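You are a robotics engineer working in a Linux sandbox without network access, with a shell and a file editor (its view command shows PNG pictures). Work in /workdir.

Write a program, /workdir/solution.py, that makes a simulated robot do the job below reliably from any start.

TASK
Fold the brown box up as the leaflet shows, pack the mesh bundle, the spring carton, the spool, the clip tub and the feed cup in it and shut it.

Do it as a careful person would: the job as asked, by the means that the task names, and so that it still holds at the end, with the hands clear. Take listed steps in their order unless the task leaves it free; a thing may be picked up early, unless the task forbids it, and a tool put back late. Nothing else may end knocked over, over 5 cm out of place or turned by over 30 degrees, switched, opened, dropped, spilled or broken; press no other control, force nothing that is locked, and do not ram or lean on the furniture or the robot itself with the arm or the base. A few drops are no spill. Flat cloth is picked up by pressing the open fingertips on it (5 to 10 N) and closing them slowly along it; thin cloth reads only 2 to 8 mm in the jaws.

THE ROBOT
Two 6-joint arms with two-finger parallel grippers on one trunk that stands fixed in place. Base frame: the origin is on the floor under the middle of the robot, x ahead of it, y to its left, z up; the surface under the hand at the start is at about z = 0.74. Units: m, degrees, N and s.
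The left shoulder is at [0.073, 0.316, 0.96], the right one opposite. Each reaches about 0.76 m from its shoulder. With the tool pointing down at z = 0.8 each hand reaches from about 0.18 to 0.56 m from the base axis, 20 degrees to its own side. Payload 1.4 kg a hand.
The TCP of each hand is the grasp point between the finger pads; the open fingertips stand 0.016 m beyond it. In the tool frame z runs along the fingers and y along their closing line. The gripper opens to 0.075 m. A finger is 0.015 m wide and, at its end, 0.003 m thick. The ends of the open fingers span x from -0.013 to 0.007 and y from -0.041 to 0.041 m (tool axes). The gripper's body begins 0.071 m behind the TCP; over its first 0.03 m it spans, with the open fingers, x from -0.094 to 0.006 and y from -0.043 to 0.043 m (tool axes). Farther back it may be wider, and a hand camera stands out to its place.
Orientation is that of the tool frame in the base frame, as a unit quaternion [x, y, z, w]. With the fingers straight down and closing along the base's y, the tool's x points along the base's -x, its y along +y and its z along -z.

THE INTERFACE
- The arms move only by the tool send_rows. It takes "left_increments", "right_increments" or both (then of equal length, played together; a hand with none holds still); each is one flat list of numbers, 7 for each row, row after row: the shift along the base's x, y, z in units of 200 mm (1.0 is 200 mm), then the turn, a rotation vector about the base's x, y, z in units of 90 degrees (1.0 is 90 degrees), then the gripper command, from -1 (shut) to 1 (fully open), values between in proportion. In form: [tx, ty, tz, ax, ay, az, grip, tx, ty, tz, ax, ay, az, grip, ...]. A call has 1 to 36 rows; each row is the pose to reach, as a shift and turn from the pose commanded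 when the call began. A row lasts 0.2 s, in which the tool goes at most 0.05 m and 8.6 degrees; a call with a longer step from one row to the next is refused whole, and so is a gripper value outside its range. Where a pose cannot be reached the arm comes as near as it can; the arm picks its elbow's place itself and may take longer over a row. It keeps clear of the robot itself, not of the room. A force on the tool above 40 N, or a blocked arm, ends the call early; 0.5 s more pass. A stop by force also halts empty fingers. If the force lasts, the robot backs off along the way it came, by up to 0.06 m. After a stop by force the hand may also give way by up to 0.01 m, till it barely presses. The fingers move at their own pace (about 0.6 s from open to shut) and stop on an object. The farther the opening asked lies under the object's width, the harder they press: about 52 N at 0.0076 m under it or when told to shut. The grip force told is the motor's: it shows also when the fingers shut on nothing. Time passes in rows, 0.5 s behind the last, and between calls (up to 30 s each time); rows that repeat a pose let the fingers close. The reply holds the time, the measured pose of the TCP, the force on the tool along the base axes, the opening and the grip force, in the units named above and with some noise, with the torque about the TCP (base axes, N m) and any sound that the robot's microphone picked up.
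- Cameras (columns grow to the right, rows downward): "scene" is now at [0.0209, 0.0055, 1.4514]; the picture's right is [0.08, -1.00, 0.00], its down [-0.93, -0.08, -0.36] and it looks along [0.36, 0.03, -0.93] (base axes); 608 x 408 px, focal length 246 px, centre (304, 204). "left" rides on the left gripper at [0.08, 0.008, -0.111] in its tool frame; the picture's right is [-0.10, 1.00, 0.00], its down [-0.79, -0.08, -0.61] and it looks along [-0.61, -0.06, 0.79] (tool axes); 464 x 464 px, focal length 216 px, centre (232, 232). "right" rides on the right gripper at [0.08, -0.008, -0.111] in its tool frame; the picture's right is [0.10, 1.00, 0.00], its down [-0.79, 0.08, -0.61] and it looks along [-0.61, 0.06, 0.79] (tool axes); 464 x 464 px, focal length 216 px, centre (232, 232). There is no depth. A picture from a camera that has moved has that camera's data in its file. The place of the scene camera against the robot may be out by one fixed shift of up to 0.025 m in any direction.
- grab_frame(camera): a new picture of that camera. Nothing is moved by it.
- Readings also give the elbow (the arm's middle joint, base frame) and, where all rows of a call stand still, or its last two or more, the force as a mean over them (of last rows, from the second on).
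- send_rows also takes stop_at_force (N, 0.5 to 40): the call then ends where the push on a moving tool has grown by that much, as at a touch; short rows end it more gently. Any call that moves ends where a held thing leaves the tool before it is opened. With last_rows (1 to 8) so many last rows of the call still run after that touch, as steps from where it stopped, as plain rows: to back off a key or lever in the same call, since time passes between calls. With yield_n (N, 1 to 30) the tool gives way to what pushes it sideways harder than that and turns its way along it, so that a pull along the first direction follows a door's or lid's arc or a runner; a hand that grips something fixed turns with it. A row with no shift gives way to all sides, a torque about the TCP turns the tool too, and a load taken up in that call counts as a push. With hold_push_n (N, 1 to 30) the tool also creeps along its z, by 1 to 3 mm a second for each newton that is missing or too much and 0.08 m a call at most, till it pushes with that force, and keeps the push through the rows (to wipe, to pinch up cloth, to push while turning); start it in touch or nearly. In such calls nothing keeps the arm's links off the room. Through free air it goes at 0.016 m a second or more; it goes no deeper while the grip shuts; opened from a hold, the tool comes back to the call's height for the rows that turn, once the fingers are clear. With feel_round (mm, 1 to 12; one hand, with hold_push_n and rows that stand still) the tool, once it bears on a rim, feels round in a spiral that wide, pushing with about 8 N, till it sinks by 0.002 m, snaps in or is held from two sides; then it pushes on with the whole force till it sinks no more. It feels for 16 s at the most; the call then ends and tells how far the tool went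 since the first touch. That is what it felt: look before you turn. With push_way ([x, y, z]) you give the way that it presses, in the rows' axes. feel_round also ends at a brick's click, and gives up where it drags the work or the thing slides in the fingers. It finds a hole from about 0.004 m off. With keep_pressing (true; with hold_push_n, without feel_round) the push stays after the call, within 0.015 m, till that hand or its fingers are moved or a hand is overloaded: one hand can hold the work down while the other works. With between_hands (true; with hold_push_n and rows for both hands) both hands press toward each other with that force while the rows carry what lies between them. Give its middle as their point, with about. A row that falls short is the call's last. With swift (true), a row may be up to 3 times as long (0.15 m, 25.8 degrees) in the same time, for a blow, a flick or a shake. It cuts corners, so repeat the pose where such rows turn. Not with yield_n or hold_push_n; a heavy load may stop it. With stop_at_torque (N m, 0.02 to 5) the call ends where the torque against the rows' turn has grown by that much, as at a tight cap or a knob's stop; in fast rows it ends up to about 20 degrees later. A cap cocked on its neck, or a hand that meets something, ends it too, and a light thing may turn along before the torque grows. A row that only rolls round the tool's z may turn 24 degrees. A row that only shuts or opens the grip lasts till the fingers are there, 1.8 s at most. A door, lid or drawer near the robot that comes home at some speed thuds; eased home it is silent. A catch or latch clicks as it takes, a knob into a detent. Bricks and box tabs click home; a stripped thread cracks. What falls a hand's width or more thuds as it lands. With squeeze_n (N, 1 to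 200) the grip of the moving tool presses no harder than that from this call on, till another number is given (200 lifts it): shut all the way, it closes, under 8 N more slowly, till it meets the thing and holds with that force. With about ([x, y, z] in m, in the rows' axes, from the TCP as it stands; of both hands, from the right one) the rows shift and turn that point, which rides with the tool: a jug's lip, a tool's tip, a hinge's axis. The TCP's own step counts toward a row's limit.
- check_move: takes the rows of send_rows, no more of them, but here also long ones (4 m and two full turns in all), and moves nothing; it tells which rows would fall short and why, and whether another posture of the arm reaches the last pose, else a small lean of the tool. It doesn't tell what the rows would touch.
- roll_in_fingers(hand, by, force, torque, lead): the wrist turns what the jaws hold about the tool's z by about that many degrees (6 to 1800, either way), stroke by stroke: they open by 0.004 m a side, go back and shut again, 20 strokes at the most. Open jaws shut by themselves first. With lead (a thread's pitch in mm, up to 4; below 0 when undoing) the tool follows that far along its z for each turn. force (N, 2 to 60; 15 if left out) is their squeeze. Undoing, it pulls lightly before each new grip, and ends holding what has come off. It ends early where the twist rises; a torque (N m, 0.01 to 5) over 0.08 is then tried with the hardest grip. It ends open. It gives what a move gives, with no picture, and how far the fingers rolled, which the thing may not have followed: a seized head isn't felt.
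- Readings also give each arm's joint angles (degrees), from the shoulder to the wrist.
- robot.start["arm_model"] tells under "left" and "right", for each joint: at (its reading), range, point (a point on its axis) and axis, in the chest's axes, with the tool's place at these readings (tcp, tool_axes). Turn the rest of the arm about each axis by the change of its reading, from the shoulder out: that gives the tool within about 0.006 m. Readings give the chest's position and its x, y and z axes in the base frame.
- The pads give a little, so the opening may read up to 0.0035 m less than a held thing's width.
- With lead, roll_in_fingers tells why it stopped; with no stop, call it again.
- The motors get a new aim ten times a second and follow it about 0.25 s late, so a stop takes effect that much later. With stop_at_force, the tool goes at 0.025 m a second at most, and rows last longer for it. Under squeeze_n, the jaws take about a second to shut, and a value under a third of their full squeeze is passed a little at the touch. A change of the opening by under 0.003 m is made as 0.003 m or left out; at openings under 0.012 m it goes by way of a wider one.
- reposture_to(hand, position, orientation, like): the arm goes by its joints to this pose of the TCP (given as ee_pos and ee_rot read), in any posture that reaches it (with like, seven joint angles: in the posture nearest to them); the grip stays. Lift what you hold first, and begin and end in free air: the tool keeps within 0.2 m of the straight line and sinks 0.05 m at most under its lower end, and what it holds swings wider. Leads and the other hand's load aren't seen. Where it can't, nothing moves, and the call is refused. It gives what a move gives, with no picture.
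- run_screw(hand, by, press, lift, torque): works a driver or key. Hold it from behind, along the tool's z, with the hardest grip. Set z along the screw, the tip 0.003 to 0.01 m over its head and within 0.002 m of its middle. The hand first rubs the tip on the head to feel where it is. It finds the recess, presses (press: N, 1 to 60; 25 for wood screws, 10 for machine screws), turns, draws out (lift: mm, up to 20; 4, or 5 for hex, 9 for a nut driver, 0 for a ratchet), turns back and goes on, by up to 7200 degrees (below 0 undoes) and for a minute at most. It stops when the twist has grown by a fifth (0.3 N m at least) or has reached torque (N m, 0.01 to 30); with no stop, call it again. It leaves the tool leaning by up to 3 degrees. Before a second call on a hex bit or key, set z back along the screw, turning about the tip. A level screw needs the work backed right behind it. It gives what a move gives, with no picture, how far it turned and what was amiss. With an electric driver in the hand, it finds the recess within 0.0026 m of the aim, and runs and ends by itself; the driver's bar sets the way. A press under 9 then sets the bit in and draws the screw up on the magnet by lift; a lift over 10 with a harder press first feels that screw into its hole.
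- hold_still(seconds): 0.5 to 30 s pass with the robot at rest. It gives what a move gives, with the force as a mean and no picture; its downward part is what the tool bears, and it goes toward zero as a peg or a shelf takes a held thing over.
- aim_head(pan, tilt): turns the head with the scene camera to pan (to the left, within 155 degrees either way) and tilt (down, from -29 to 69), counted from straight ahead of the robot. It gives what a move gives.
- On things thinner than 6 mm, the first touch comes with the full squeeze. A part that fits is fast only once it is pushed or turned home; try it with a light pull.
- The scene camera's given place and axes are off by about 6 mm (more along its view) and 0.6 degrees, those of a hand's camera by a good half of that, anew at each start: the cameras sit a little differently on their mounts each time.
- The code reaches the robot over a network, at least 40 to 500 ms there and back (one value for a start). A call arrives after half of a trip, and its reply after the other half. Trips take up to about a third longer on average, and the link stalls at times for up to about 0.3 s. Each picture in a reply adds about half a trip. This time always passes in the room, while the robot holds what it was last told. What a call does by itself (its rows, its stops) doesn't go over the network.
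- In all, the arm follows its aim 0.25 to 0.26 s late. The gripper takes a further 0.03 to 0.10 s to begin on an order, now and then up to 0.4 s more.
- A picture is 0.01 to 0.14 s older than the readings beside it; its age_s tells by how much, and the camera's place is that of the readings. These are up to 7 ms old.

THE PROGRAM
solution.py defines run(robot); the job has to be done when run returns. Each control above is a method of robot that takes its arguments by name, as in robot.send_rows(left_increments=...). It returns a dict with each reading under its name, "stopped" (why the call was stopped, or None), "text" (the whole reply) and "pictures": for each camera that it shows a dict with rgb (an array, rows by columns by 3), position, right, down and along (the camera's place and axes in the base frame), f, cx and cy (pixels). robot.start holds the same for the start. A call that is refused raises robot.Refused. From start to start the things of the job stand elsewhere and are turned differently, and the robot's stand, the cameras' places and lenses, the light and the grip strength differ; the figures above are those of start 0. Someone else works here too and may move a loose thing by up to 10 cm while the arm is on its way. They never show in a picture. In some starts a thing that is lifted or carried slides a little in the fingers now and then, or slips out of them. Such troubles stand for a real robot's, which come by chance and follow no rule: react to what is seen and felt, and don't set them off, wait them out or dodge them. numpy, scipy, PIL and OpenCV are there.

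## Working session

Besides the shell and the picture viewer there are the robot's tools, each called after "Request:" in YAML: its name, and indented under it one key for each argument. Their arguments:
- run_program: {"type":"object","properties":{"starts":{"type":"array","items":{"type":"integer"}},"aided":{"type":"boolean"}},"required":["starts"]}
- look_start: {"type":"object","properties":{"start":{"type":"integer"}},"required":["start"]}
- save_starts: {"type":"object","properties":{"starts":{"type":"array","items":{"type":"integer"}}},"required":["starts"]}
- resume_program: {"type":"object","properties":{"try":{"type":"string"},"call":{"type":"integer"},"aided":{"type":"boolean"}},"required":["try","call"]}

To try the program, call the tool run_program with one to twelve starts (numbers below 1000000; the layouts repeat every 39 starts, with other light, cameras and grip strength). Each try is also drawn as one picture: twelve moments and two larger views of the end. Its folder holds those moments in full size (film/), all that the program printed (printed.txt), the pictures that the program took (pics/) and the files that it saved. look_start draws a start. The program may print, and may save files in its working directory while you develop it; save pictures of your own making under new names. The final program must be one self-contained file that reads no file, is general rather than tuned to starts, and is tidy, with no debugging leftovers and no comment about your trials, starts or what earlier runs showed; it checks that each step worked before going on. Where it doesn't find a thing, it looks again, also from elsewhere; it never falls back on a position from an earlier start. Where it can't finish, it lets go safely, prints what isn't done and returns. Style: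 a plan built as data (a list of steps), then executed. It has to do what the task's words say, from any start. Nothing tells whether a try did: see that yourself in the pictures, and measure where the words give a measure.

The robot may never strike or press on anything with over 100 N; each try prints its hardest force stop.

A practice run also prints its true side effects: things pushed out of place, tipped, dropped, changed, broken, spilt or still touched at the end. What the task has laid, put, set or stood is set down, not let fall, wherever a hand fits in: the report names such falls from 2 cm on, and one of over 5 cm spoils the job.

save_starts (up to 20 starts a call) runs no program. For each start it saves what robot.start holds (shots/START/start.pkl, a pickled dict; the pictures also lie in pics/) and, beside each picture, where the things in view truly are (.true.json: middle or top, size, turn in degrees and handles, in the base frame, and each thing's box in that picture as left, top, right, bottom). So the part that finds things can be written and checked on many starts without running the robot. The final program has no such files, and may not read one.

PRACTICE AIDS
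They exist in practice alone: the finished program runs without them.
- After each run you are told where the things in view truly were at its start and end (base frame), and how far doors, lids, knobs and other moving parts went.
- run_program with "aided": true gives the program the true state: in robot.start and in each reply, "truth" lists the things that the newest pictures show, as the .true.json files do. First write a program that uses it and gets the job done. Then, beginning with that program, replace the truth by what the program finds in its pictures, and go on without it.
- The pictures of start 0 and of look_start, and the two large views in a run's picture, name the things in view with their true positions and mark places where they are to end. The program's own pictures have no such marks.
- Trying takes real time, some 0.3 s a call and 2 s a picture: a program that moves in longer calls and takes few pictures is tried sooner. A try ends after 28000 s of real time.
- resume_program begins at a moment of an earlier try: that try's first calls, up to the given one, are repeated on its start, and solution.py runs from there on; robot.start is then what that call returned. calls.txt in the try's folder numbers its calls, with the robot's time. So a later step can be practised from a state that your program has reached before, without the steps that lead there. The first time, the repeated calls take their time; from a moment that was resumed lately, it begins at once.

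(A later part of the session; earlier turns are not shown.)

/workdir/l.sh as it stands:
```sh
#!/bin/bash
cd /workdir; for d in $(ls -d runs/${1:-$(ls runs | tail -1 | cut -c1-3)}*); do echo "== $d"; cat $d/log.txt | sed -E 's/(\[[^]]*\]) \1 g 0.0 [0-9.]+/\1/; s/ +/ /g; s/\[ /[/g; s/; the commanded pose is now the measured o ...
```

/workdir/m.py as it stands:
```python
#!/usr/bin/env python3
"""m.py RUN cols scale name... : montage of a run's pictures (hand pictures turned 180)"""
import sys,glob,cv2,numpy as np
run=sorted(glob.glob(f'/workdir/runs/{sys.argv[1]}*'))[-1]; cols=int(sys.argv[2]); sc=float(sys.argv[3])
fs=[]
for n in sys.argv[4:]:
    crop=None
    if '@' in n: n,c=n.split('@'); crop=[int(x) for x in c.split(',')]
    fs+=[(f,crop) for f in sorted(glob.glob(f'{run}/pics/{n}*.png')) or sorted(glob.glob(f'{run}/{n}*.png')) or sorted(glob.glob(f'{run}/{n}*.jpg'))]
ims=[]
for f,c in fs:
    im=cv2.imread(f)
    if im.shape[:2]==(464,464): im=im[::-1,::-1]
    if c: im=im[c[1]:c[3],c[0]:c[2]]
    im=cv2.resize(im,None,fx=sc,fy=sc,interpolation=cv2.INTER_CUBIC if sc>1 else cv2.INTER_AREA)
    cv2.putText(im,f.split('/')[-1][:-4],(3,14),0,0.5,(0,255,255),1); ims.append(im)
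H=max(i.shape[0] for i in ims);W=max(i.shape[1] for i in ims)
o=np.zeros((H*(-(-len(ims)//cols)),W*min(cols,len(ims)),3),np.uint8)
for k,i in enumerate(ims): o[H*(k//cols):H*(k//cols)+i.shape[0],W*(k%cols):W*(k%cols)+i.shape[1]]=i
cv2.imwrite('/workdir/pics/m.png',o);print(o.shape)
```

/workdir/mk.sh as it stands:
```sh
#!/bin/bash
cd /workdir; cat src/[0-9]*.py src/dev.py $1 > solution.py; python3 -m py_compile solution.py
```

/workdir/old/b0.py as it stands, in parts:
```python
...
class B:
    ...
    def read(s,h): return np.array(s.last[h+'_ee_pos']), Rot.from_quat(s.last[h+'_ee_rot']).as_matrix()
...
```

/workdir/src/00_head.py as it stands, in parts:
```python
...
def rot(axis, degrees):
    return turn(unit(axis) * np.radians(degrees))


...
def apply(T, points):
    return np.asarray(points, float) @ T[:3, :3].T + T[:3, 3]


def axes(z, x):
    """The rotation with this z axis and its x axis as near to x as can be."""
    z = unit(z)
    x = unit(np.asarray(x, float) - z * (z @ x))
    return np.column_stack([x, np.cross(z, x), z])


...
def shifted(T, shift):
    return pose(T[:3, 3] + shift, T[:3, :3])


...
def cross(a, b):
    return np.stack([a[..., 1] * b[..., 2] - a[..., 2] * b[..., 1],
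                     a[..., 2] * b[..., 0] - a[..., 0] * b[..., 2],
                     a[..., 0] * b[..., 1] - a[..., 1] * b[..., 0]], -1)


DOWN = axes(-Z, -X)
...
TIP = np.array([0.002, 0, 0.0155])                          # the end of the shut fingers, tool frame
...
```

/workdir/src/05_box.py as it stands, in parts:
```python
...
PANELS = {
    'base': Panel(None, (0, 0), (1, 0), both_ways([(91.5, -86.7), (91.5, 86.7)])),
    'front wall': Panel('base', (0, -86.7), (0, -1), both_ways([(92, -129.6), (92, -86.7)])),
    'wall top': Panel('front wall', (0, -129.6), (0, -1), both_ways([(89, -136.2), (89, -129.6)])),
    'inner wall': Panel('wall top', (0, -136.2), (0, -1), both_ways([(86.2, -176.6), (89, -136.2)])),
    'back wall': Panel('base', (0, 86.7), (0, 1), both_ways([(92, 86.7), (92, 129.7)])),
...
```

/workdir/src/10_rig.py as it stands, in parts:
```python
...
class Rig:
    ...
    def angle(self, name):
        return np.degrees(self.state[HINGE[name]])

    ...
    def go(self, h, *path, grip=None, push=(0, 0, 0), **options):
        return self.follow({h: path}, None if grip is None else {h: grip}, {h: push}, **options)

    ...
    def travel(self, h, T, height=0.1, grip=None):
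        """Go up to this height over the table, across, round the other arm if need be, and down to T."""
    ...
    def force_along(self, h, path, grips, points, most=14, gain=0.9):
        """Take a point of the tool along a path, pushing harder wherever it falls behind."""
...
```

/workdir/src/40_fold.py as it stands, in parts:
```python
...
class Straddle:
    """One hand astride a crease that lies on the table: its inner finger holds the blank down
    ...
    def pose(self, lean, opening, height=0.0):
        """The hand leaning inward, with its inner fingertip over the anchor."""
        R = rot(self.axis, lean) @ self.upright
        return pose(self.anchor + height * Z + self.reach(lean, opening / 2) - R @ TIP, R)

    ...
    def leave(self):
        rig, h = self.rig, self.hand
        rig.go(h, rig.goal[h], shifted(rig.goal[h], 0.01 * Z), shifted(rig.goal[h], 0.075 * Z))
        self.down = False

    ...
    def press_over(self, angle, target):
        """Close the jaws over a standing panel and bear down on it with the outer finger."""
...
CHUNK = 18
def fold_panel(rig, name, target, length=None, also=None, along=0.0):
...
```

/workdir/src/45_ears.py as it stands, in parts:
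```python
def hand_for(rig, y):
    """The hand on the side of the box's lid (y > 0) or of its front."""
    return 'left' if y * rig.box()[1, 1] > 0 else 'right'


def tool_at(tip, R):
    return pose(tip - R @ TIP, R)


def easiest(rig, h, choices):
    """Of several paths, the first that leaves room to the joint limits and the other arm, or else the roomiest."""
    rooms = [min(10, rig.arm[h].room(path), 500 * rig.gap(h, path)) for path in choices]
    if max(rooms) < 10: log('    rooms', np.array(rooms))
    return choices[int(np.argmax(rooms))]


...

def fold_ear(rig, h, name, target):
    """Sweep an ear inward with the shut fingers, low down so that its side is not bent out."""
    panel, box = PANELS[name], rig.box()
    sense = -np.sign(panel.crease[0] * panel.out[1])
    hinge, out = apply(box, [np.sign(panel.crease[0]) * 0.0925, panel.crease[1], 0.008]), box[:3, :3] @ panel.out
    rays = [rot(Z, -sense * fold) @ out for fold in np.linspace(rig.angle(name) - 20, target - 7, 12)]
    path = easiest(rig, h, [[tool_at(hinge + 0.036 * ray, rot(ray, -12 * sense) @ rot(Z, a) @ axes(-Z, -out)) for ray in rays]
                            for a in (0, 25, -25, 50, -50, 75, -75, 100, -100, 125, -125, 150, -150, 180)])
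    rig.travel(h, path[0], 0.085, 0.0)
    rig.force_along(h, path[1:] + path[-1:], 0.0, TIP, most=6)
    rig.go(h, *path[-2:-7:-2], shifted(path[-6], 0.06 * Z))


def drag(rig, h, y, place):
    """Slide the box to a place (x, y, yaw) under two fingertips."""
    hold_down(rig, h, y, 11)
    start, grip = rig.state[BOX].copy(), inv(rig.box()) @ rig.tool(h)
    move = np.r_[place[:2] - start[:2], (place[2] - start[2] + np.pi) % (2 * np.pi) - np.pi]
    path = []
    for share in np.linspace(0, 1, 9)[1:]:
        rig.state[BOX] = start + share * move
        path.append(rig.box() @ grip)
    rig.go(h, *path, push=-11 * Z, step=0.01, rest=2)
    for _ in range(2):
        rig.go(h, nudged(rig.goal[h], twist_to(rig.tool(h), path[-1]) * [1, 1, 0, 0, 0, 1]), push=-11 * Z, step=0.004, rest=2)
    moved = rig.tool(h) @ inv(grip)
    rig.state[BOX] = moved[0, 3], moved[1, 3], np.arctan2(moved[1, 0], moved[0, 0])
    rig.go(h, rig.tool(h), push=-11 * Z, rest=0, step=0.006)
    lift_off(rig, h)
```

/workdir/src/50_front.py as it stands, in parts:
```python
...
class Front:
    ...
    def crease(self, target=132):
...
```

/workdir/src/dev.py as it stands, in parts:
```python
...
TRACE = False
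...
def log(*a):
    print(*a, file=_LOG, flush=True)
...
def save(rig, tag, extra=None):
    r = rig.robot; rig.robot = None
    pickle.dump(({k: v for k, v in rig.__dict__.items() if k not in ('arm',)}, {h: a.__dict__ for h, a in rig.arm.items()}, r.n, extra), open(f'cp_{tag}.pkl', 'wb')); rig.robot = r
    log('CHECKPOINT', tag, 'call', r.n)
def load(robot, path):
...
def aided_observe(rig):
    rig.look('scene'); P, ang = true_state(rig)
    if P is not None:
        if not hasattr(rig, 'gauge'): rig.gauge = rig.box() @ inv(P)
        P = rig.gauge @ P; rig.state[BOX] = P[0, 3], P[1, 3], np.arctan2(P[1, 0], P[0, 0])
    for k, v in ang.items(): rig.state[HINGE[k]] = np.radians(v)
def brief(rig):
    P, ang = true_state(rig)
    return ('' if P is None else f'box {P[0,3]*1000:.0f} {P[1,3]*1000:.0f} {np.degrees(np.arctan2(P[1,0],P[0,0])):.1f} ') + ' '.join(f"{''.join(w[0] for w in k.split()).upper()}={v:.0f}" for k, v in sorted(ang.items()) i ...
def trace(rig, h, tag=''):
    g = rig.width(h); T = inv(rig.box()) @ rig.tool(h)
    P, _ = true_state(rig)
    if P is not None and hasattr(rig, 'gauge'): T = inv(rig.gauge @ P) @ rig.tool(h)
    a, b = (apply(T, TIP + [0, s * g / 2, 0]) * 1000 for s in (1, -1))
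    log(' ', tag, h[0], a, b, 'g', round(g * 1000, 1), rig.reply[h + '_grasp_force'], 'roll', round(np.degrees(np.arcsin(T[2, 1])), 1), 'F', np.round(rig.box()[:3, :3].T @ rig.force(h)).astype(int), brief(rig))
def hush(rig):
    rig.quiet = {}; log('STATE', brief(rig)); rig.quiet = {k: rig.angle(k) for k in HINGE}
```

```bash
cd /workdir && ./l.sh; ./m.py 087 3 1 film/09@120,40,520,300 film/10@120,40,520,300 film/11@120,40,520,300
```

```text
== runs/087_start25
STATE box 370 129 -173.9 FW=89 IW=99 LBE=93 LFE=90 LLW=73 LS=88 LF=89 RBE=87 RFE=90 RLW=74 RS=88 WT=80
box 370 131 -173.7 LBE=74
box 354 121 -175.2 LBE=74
box 354 121 -175.2 LBE=74
room -18.233355347044068 0.10473465593169304
 ! 554 send_rows ['stopped in row 14 (left hand): the force on the tool passed its limit at 40 N (the readings are from after the stop)'] 
 up r [2.3 249. 121.3] [2.3 250.7 122.6] g 2.2 54.3 -35.8 F [-3 -1 0] box 358 128 -171.9 LBE=74 L=31 LF=86
box 358 128 -176.8 LBE=74 L=11 LF=84
room 26.000355673047792 0.03158526562510646
 ! 561 send_rows ['stopped in row 22 (right hand): the force on the tool passed its limit at 40 N (the readings are from after the stop)'] 
 ! 562 send_rows ['stopped in row 4 (right hand): the force on the tool passed its limit at 40 N (the readings are from after the stop)'] 
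 stood r [-6.8 301.4 -1.7] 62.5 F [-1 -1 0] box 357 128 -177.0 LBE=74 L=11 LF=84
box 357 152 -175.9 LBE=73 L=23 LF=82
CHECKPOINT stood call 564
18:48
(260, 1200, 3)
```

View /workdir/pics/m.png

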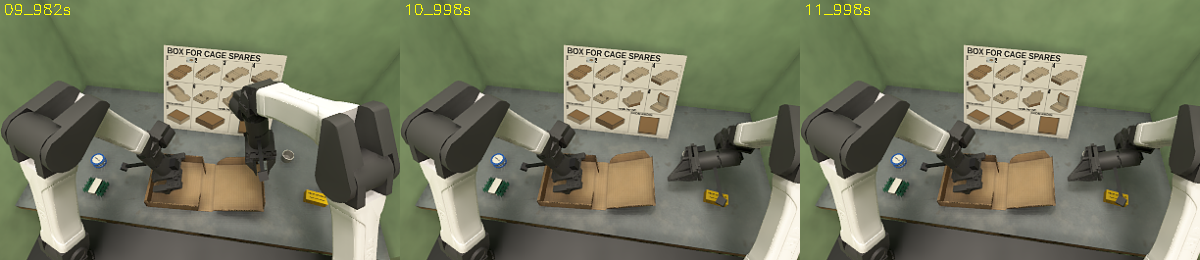

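```bash
cd /workdir
cat lay.py | head -40; python3 lay.py | cut -c1-170
```

```text
import json,pickle
import numpy as np
P={}
for s in range(39):
    T={}
    for c in ['scene','left','right']:
        for t in json.load(open(f'shots/{s}/pics/000_{c}.true.json'))['things']:
            T[t['name']]=t
    b=T['brown box'];a=np.radians(b['yaw']);R=np.array([[np.cos(a),-np.sin(a)],[np.sin(a),np.cos(a)]])
    d=pickle.load(open(f'shots/{s}/start.pkl','rb'))
    sc=d['pictures']['scene']
    print(s,b['centre'][:2],b['yaw'],'|',*[(k[:4],T[k]['centre'][:2]) if k in T else k+'?' for k in ['mesh bundle','spool','clip tub','spring carton','feed cup']],sc['position'],sc['f'],d['head pan, tilt'])
    for k,t in T.items():
        if 'pivot' in t:
            f=lambda p:R.T@(np.array(p[:2])-b['centre'][:2])
            P.setdefault(k,[]).append(np.r_[f(t['centre']),f(t['pivot']),R.T@t['axis'][:2],f(t['handles'][0]) if 'handles' in t else [0,0]])
for k,v in sorted(P.items()):
    v=np.array(v);print(k,len(v),np.round(np.median(v,0)*1000,1),np.round(v.std(0)*1000,1))
0 [0.38, 0.136] -176.0 | ('mesh', [0.323, 0.534]) ('spoo', [0.361, 0.371]) ('clip', [0.489, 0.439]) ('spri', [0.298, -0.258]) ('feed', [0.405, -0.374]) [0.0209 0.0055 1.4
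1 [0.415, 0.15] 178.0 | ('mesh', [0.348, 0.585]) ('spoo', [0.384, 0.412]) ('clip', [0.543, 0.544]) ('spri', [0.326, -0.288]) ('feed', [0.507, -0.275]) [0.0309 0.0228 1.46
2 [0.376, 0.065] 159.0 | ('mesh', [0.334, 0.344]) ('spoo', [0.509, 0.331]) ('clip', [0.543, 0.184]) ('spri', [0.305, -0.32]) ('feed', [0.504, -0.233]) [ 0.0376 -0.0085  1
3 [0.312, -0.078] 159.0 | ('mesh', [0.281, 0.224]) ('spoo', [0.555, 0.329]) ('clip', [0.38, 0.2]) ('spri', [0.246, -0.516]) ('feed', [0.443, -0.47]) [ 0.0318 -0.0174  1.4
4 [0.286, -0.059] -4.0 | ('mesh', [0.301, 0.34]) ('spoo', [0.393, 0.386]) ('clip', [0.451, 0.272]) ('spri', [0.361, -0.518]) ('feed', [0.415, -0.327]) [ 0.0241 -0.0091  1
5 [0.343, -0.027] -162.0 | ('mesh', [0.259, 0.275]) ('spoo', [0.494, 0.319]) ('clip', [0.378, 0.394]) ('spri', [0.457, -0.391]) ('feed', [0.556, -0.404]) [0.0299 0.003  1
6 [0.41, -0.126] 6.0 | ('mesh', [0.549, 0.241]) ('spoo', [0.388, 0.398]) ('clip', [0.522, 0.416]) ('spri', [0.318, -0.37]) ('feed', [0.505, -0.459]) [ 0.0386 -0.0083  1.4
7 [0.392, -0.021] -20.0 | ('mesh', [0.294, 0.39]) ('spoo', [0.591, 0.452]) ('clip', [0.619, 0.325]) ('spri', [0.383, -0.302]) ('feed', [0.502, -0.314]) [0.0347 0.0144 1.4
8 [0.378, 0.003] 159.0 | ('mesh', [0.244, 0.248]) ('spoo', [0.315, 0.365]) ('clip', [0.412, 0.221]) ('spri', [0.222, -0.375]) ('feed', [0.368, -0.49]) [ 0.0249 -0.0055  1
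9 [0.394, 0.124] 175.0 | ('mesh', [0.245, 0.384]) ('spoo', [0.331, 0.404]) ('clip', [0.468, 0.414]) ('spri', [0.402, -0.275]) ('feed', [0.52, -0.25]) [0.0296 0.0097 1.457
10 [0.516, 0.19] -173.0 | ('mesh', [0.383, 0.436]) ('spoo', [0.578, 0.434]) ('clip', [0.707, 0.422]) ('spri', [0.385, -0.114]) ('feed', [0.667, -0.315]) [0.0403 0.0208 1.
11 [0.377, 0.0] 152.0 | ('mesh', [0.327, 0.333]) ('spoo', [0.519, 0.219]) ('clip', [0.355, 0.229]) ('spri', [0.393, -0.487]) ('feed', [0.314, -0.369]) [ 0.0304 -0.0069  1
12 [0.409, -0.05] 160.0 | ('mesh', [0.419, 0.319]) ('spoo', [0.586, 0.231]) ('clip', [0.312, 0.195]) ('spri', [0.455, -0.438]) ('feed', [0.598, -0.355]) [ 0.0351 -0.0083 
13 [0.392, 0.117] 141.0 | ('mesh', [0.303, 0.477]) ('spoo', [0.524, 0.398]) ('clip', [0.286, 0.368]) ('spri', [0.464, -0.382]) ('feed', [0.462, -0.137]) [0.0306 0.0089 1.
14 [0.508, 0.057] -169.0 | ('mesh', [0.644, 0.272]) ('spoo', [0.781, 0.284]) ('clip', [0.519, 0.432]) ('spri', [0.545, -0.431]) ('feed', [0.347, -0.256]) [0.0432 0.0063 1
15 [0.357, 0.178] -176.0 | ('mesh', [0.318, 0.503]) ('spoo', [0.33, 0.408]) ('clip', [0.481, 0.421]) ('spri', [0.412, -0.193]) ('feed', [0.549, -0.202]) [0.0305 0.0247 1.
16 [0.482, 0.04] 177.0 | ('mesh', [0.343, 0.293]) ('spoo', [0.656, 0.232]) ('clip', [0.545, 0.306]) ('spri', [0.297, -0.233]) ('feed', [0.437, -0.436]) [ 0.0364 -0.0049  
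17 [0.411, 0.209] 173.0 | ('mesh', [0.536, 0.513]) ('spoo', [0.424, 0.462]) ('clip', [0.606, 0.379]) ('spri', [0.249, -0.258]) ('feed', [0.494, -0.153]) [0.027  0.0112 1.
18 [0.345, 0.146] 173.0 | ('mesh', [0.304, 0.519]) ('spoo', [0.598, 0.362]) ('clip', [0.515, 0.502]) ('spri', [0.242, -0.277]) ('feed', [0.455, -0.212]) [0.0315 0.011  1.
19 [0.3, -0.06] 6.0 | ('mesh', [0.364, 0.446]) ('spoo', [0.218, 0.379]) ('clip', [0.364, 0.349]) ('spri', [0.416, -0.499]) ('feed', [0.353, -0.355]) [ 0.0304 -0.0031  1.4
20 [0.386, 0.228] 160.0 | ('mesh', [0.35, 0.561]) ('spoo', [0.653, 0.352]) ('clip', [0.572, 0.477]) ('spri', [0.327, -0.218]) ('feed', [0.45, -0.284]) [0.0406 0.0152 1.46
21 [0.387, 0.024] 147.0 | ('mesh', [0.285, 0.366]) ('spoo', [0.366, 0.384]) ('clip', [0.227, 0.247]) ('spri', [0.523, -0.423]) ('feed', [0.509, -0.256]) [2.9200e-02 1.200
22 [0.444, -0.019] 178.0 | ('mesh', [0.555, 0.34]) ('spoo', [0.441, 0.271]) ('clip', [0.305, 0.249]) ('spri', [0.335, -0.445]) ('feed', [0.58, -0.356]) [ 0.0344 -0.0198  
23 [0.519, 0.169] -177.0 | ('mesh', [0.486, 0.501]) ('spoo', [0.618, 0.391]) ('clip', [0.344, 0.263]) ('spri', [0.403, -0.191]) ('feed', [0.493, -0.365]) [0.0385 0.0103 1
24 [0.37, 0.059] 173.0 | ('mesh', [0.256, 0.28]) ('spoo', [0.362, 0.318]) ('clip', [0.488, 0.346]) ('spri', [0.273, -0.363]) ('feed', [0.231, -0.479]) [ 0.027  -0.0156  1
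25 [0.378, 0.141] -178.0 | ('mesh', [0.301, 0.398]) ('spoo', [0.402, 0.428]) ('clip', [0.54, 0.387]) ('spri', [0.365, -0.343]) ('feed', [0.518, -0.258]) [0.0377 0.0128 1.
26 [0.381, 0.046] 162.0 | ('mesh', [0.524, 0.268]) ('spoo', [0.336, 0.267]) ('clip', [0.463, 0.374]) ('spri', [0.487, -0.35]) ('feed', [0.412, -0.377]) [ 0.0448 -0.0062  
27 [0.403, 0.093] 173.0 | ('mesh', [0.325, 0.477]) ('spoo', [0.273, 0.314]) ('clip', [0.404, 0.334]) ('spri', [0.251, -0.344]) ('feed', [0.409, -0.277]) [0.0218 0.0181 1.
28 [0.392, -0.004] -169.0 | ('mesh', [0.265, 0.246]) ('spoo', [0.411, 0.269]) ('clip', [0.576, 0.28]) ('spri', [0.348, -0.561]) ('feed', [0.442, -0.534]) [ 0.0235 -0.0219
29 [0.486, 0.134] 157.0 | ('mesh', [0.631, 0.478]) ('spoo', [0.603, 0.378]) ('clip', [0.469, 0.429]) ('spri', [0.403, -0.292]) ('feed', [0.491, -0.26]) [ 0.0424 -0.0065  
30 [0.418, 0.144] 173.0 | ('mesh', [0.472, 0.41]) ('spoo', [0.563, 0.346]) ('clip', [0.32, 0.338]) ('spri', [0.386, -0.254]) ('feed', [0.369, -0.374]) [0.0393 0.0086 1.46
31 [0.458, -0.036] 32.0 | ('mesh', [0.521, 0.417]) ('spoo', [0.729, 0.248]) ('clip', [0.531, 0.292]) ('spri', [0.537, -0.385]) ('feed', [0.389, -0.35]) [4.2500e-02 1.2000
32 [0.41, 0.109] 160.0 | ('mesh', [0.436, 0.439]) ('spoo', [0.284, 0.338]) ('clip', [0.446, 0.323]) ('spri', [0.316, -0.32]) ('feed', [0.555, -0.258]) [0.0339 0.006  1.46
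33 [0.382, -0.125] -15.0 | ('mesh', [0.455, 0.331]) ('spoo', [0.575, 0.271]) ('clip', [0.262, 0.285]) ('spri', [0.445, -0.358]) ('feed', [0.572, -0.391]) [ 3.2000e-02 -7.
34 [0.497, 0.038] -173.0 | ('mesh', [0.436, 0.337]) ('spoo', [0.746, 0.282]) ('clip', [0.671, 0.368]) ('spri', [0.37, -0.309]) ('feed', [0.344, -0.145]) [0.0401 0.0134 1.
35 [0.374, 0.038] 144.0 | ('mesh', [0.271, 0.245]) ('spoo', [0.503, 0.409]) ('clip', [0.332, 0.335]) ('spri', [0.276, -0.437]) ('feed', [0.666, -0.367]) [ 0.0345 -0.0032 
36 [0.432, 0.038] 150.0 | ('mesh', [0.665, 0.33]) ('spoo', [0.511, 0.265]) ('clip', [0.417, 0.303]) ('spri', [0.433, -0.476]) ('feed', [0.581, -0.35]) [ 0.0367 -0.0147  1
37 [0.469, 0.09] -172.0 | ('mesh', [0.413, 0.403]) spool? ('clip', [0.541, 0.429]) ('spri', [0.593, -0.311]) feed cup? [4.5000e-02 1.0000e-03 1.4717e+00] 226.9 [0.7, 54.2
38 [0.486, 0.02] 172.0 | ('mesh', [0.481, 0.412]) ('spoo', [0.579, 0.338]) ('clip', [0.397, 0.258]) ('spri', [0.399, -0.344]) ('feed', [0.433, -0.438]) [ 0.0393 -0.0025  
brown box back wall 26 [ 2.000e-01  1.082e+02  1.000e-01  8.670e+01  9.996e+02 -3.000e-01
  0.000e+00  0.000e+00] [0.6 0.3 0.4 0.3 2.2 6.7 0.  0. ]
brown box front wall 35 [-1.000e-01 -1.082e+02 -0.000e+00 -8.670e+01 -9.996e+02  1.000e-01
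  0.000e+00  0.000e+00] [0.7 0.4 0.8 0.3 2.3 6.4 0.  0. ]
brown box inner wall 32 [-1.000e-01 -1.577e+02  5.000e-01 -1.362e+02 -9.996e+02  2.000e-01
  2.000e-01 -1.706e+02] [1.1 0.4 0.9 0.4 2.3 6.5 1.1 0.4]
brown box left back ear 9 [-113.1  107.8 -113.9   83.5  998.5   -2.8 -104.1  126.1] [0.6 0.6 0.4 0.7 2.6 7.  0.7 0.6]
brown box left front ear 17 [ -113.1  -110.5  -113.8   -83.5 -1000.2     1.3  -104.2  -130.8] [0.8 0.8 0.7 0.8 2.6 7.2 1.  0.8]
brown box left lid wing 17 [-1.036e+02  2.143e+02 -8.730e+01  2.115e+02  1.000e-01  9.996e+02
 -1.141e+02  2.240e+02] [0.9 0.6 1.  0.7 5.6 2.5 0.9 0.6]
brown box left side 12 [-1.133e+02 -1.000e-01 -9.160e+01 -1.000e-01  1.900e+00  9.997e+02
  0.000e+00  0.000e+00] [0.4 0.8 0.3 0.5 7.6 2.8 0.  0. ]
brown box lid 27 [-2.000e-01  2.113e+02 -2.000e-01  1.297e+02  9.996e+02  5.000e-01
  0.000e+00  0.000e+00] [1.  0.4 0.6 0.4 2.2 5.4 0.  0. ]
brown box lid flap 23 [-3.0000e-01  3.0990e+02 -6.0000e-01  2.9270e+02  1.0004e+03  5.0000e-01
 -5.0000e-01  3.1980e+02] [1.6 0.4 1.4 0.4 2.4 4.9 1.6 0.4]
brown box right back ear 25 [1.1290e+02 1.0800e+02 1.1380e+02 8.3300e+01 1.0004e+03 1.0000e-01
 1.0890e+02 1.2570e+02] [0.5 0.7 0.4 0.7 2.2 5.4 0.7 0.7]
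brown box right front ear 34 [ 113.  -110.1  113.6  -83.1 -999.9    0.   108.8 -131. ] [0.9 0.7 0.6 0.7 2.3 5.7 0.9 0.7]
brown box right lid wing 22 [ 1.0340e+02  2.1430e+02  8.6900e+01  2.1160e+02  9.0000e-01 -1.0004e+03
  1.1360e+02  2.2370e+02] [0.9 0.7 0.9 0.5 5.7 2.  1.  0.7]
brown box right side 34 [ 1.131e+02  1.000e-01  9.140e+01 -2.000e-01 -2.000e-01 -9.999e+02
  0.000e+00  0.000e+00] [0.4 0.7 0.3 0.7 6.1 2.4 0.  0. ]
brown box wall top 35 [-2.000e-01 -1.331e+02  3.000e-01 -1.296e+02 -9.996e+02  1.000e-01
  0.000e+00  0.000e+00] [0.9 0.4 0.9 0.4 2.3 6.4 0.  0. ]
```

```bash
cd /workdir
cat > /tmp/ed.py <<'E'
s=open('/workdir/src/45_ears.py').read()
a=s.index('def fold_ear'); b=s.index('def drag')
s=s[:a]+'''def leaning(rig, y, lean):
    """The hand leaning toward the box's lid (y > 0) or front, with its camera toward the robot."""
    across = rig.box()[:3, 0]
    return rot(across, -lean * np.sign(y)) @ axes(-Z, -np.sign(across[0]) * across)


def pin(rig, y, lean=35, force=20):
    """Hold the blank down with the shut fingers."""
    h, T = hand_for(rig, y), tool_at(apply(rig.box(), [0, y, 0]), leaning(rig, y, lean))
    rig.travel(h, shifted(T, 0.012 * Z), 0.09, 0.0)
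    rig.go(h, T, T, push=[np.zeros(3), -force * Z], step=0.006)


def withdraw(rig, h, far=0.08):
    T = rig.goal[h]
    rig.go(h, T, shifted(T, 0.01 * Z), shifted(T, 0.01 * Z - far * T[:3, 2]))


def fold_ear(rig, h, name, target, height=0.008):
    """Sweep an ear inward with the shut fingers."""
    panel, box = PANELS[name], rig.box()
    sense = -np.sign(panel.crease[0] * panel.out[1])
    hinge, out = apply(box, [np.sign(panel.crease[0]) * 0.0925, panel.crease[1], height]), box[:3, :3] @ panel.out
    rays = [rot(Z, -sense * fold) @ out for fold in np.linspace(rig.angle(name) - 24, target - 7, 12)]
    away = np.cross(hinge - rig.arm[h].points[0], Z)
    path = easiest(rig, h, [[tool_at(hinge + 0.036 * ray, rot(away, lean) @ rot(ray, -12 * sense * (lean == 0)) @ rot(Z, a) @ axes(-Z, -out)) for ray in rays]
                            for lean in (0, 12, 22) for a in (0, 25, -25, 50, -50, 75, -75)])
    rig.travel(h, path[0], 0.085, 0.0)
    rig.force_along(h, path[1:] + path[-1:], 0.0, TIP, most=5)
    trace(rig, h, 'swept')
    rig.go(h, *path[-2:-7:-2], shifted(path[-6], 0.06 * Z))


'''+s[b:]
open('/workdir/src/45_ears.py','w').write(s)
E
python3 /tmp/ed.py; cat > e.py <<'E'
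def run(robot):
    global TRACE, CHUNK
    rig = load(robot,'079*/cp_backears.pkl'); aided_observe(rig); hush(rig); CHUNK = 18
    h, o = 'left', 'right'
    for _ in range(2):
        drag(rig, o, 0.2, np.array([0.35, 0.10, np.pi])); aided_observe(rig); log(brief(rig))
    pin(rig, 0.22)
    fold_ear(rig, h, 'left back ear', 165, 0.026); aided_observe(rig); log(brief(rig))
    rig.travel(h, pose([0.27, 0.3, 0.88], DOWN)); withdraw(rig, o); aided_observe(rig)
    save(rig, 'ears')
    fold_panel(rig, 'left lid wing', 150); aided_observe(rig); log(brief(rig))
    save(rig, 'wing')
    for n in ('left lid wing', 'right lid wing'):
        s = Straddle(rig, n, 0.035); s.press_over(rig.angle(n), 165); s.leave(); aided_observe(rig); log(brief(rig))
    save(rig, 'wings')
E
./mk.sh e.py
```

```text
(no output)
```

Request:
resume_program:
  try: "079_start25"
  call: 452
  aided: true

```text
start 25: the program ran to its end; ended at 956 s after 93 calls; force stops 1, the hardest at 40 N; side effects: none; picture: runs/088_start25/film.png
truly, at the start (base frame, m): brown box middle [0.378, 0.141, 0.741], turned -178.0 degrees; mesh bundle middle [0.301, 0.398, 0.75], turned -98.0 degrees; brown box inside top [0.379, 0.139, 0.743], turned -178.0 degrees; spring carton middle [0.365, -0.343, 0.753], turned -99.0 degrees; spool middle [0.402, 0.428, 0.752], turned 62.0 degrees; clip tub middle [0.54, 0.387, 0.754], turned -44.0 degrees; feed cup middle [0.518, -0.258, 0.755], turned 28.0 degrees; brown box wall top middle [0.375, 0.274, 0.741], turned to -0.0 degrees (shut 90.0, open 0.0); brown box inner wall middle [0.374, 0.299, 0.741], turned to 0.0 degrees (shut 90.0, open 0.0); brown box front wall middle [0.376, 0.249, 0.741], turned to -0.0 degrees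 (shut 90.0, open 0.0); brown box right front ear middle [0.263, 0.248, 0.741], turned to -0.0 degrees (shut 90.0, open 0.0); brown box right side middle [0.265, 0.138, 0.741], turned to 0.0 degrees (shut 90.0, open 0.0); brown box left front ear middle [0.488, 0.254, 0.741], turned to -0.0 degrees (shut 90.0, open 0.0); brown box left side middle [0.492, 0.144, 0.741], turned to 0.0 degrees (shut 90.0, open 0.0); brown box lid flap middle [0.387, -0.169, 0.741], turned to 0.0 degrees (shut 90.0, open 0.0); brown box back wall middle [0.381, 0.033, 0.741], turned to -0.0 degrees (shut 90.0, open 0.0)
truly, at the end (base frame, m): brown box middle [0.356, 0.114, 0.742], turned 176.0 degrees; mesh bundle middle [0.301, 0.398, 0.75], turned -98.0 degrees; brown box inside top [0.356, 0.113, 0.743], turned 176.0 degrees; spring carton middle [0.365, -0.343, 0.753], turned -99.0 degrees; clip tub middle [0.54, 0.387, 0.754], turned -44.0 degrees; feed cup middle [0.518, -0.258, 0.755], turned 28.0 degrees; brown box right lid wing middle [0.254, -0.093, 0.758], turned to 86.8 degrees (shut 90.0, open 0.0); brown box lid middle [0.342, -0.097, 0.741], turned to 0.1 degrees (shut 90.0, open 0.0); brown box lid flap middle [0.337, -0.178, 0.759], turned to 89.2 degrees (shut 90.0, open 0.0); brown box right back ear middle [0.283, 0.035, 0.764], turned to 86.9 degrees (shut 90.0, open 0.0); brown box back wall middle [0.349, 0.006, 0.742], turned to -0.1 degrees (shut 90.0, open 0.0); brown box wall top middle [0.362, 0.198, 0.785], turned to 79.4 degrees (shut 90.0, open 0.0); brown box left lid wing middle [0.43, -0.105, 0.758], turned to 84.1 degrees (shut 90.0, open 0.0); brown box front wall middle [0.362, 0.201, 0.763], turned to 89.4 degrees (shut 90.0, open 0.0); brown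 box inner wall middle [0.362, 0.194, 0.765], turned to 99.4 degrees (shut 90.0, open 0.0); brown box left back ear middle [0.418, 0.027, 0.764], turned to 91.6 degrees (shut 90.0, open 0.0)
truly, parts that move: brown box wall top turns from 90 (shut) to 0 (open) degrees: -0 at the start, -0 to 79.7 on the way, 79.4 at the end; brown box inner wall turns from 90 (shut) to 0 (open) degrees: 0 at the start, 0 to 99.4 on the way, 99.4 at the end; brown box front wall turns from 90 (shut) to 0 (open) degrees: -0 at the start, -0 to 89.4 on the way, 89.4 at the end; brown box right front ear turns from 90 (shut) to 0 (open) degrees: -0 at the start, -0 to -0 on the way, -0 at the end; brown box right side turns from 90 (shut) to 0 (open) degrees: 0 at the start, 0 to 88.6 on the way, 88.5 at the end; brown box left front ear turns from 90 (shut) to 0 (open) degrees: -0 at the start, -0 to -0 on the way, -0 at the end; brown box left side turns from 90 (shut) to 0 (open) degrees: 0 at the start, 0 to 88.6 on the way, 88.5 at the end; brown box lid flap turns from 90 (shut) to 0 (open) degrees: 0 at the start, 0 to 89.3 on the way, 89.2 at the end
```

```bash
cd /workdir && ./l.sh | grep -v "plan\|close"
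```

```text
== runs/088_start25
STATE box 397 138 180.0 FW=89 IW=99 LFE=90 LS=89 LF=89 RBE=87 RFE=90 RLW=75 RS=89 WT=80
box 362 109 179.0 
box 362 109 179.0 
 swept l [-76.2 51.3 29.9] 0.9 F [2 2 3] box 362 109 179.0 LBE=172
box 362 109 178.9 LBE=92
CHECKPOINT ears call 489
left lid wing right 1 43.33200727053605
 [26. 39. 3. 15.] r [-75.1 214.9 -2.9] [-107.9 214.6 12.3] g 36.2 0.1 -24.8 F [-1 0 23] box 364 109 179.0 LBE=92 LLW=4
 [40. 38. 1. 15.] r [-74.6 215.3 -3.3] [-102.3 215. 19.3] g 35.8 0.1 -39.2 F [1 0 22] box 364 109 179.0 LBE=92 LLW=4
 rest box 364 109 179.0 LBE=92 LLW=4
 [26. 39. 3. 15.] r [-74.8 214.2 -3.3] [-109.4 214.1 12.6] g 38.1 6.9 -24.7 F [-2 0 24] box 365 108 179.2 LBE=92 LLW=39
 [40. 37. 1. 15.] r [-78.6 213.9 -3.3] [-105.7 213.6 19.2] g 35.2 0.2 -39.8 F [-1 -1 21] box 364 109 179.0 LBE=92 LLW=22
 rest box 364 109 179.0 LBE=92 LLW=22
 ! 518 send_rows ['stopped in row 2 (right hand): the force on the tool passed its limit at 40 N (the readings are from after the stop)'] 
 [26. 50. 2. 15.] r [-55.6 213.4 -2.7] [-99.2 213.5 18.8] g 48.6 1.1 -26.2 F [-2 1 24] box 365 109 178.8 LBE=92 LLW=68
 [26. 22. 0. 12.] r [-84. 212.4 1.2] [-106.2 212.5 13.9] g 25.6 22.0 -29.8 F [0 1 22] box 359 113 176.8 LBE=92 LLW=55
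box 357 114 176.2 LBE=92 LLW=33
CHECKPOINT wing call 523
 [39. 24. 2. -27.] r [-49.4 213.2 -2.2] [-66.8 213.1 12. ] g 22.4 0.1 -39.3 F [-3 0 21] box 359 114 176.2 LBE=92 LLW=133
 [25. 14. 2. -35.] r [-51.1 213.8 -2.3] [-62.1 213.6 3. ] g 12.2 0.0 -25.6 F [-1 -1 21] box 359 114 176.2 LBE=92 LLW=161
box 359 114 176.0 LBE=92 LLW=84
 [13. 28. 2. -35.] r [60.4 213.4 6.3] [34.5 213.2 0.2] g 26.6 0.1 13.3 F [-1 -2 23] box 356 114 176.0 LBE=92 LLW=84 RLW=165
box 356 114 176.2 LBE=92 LLW=84 RLW=87
CHECKPOINT wings call 545
18:52
```

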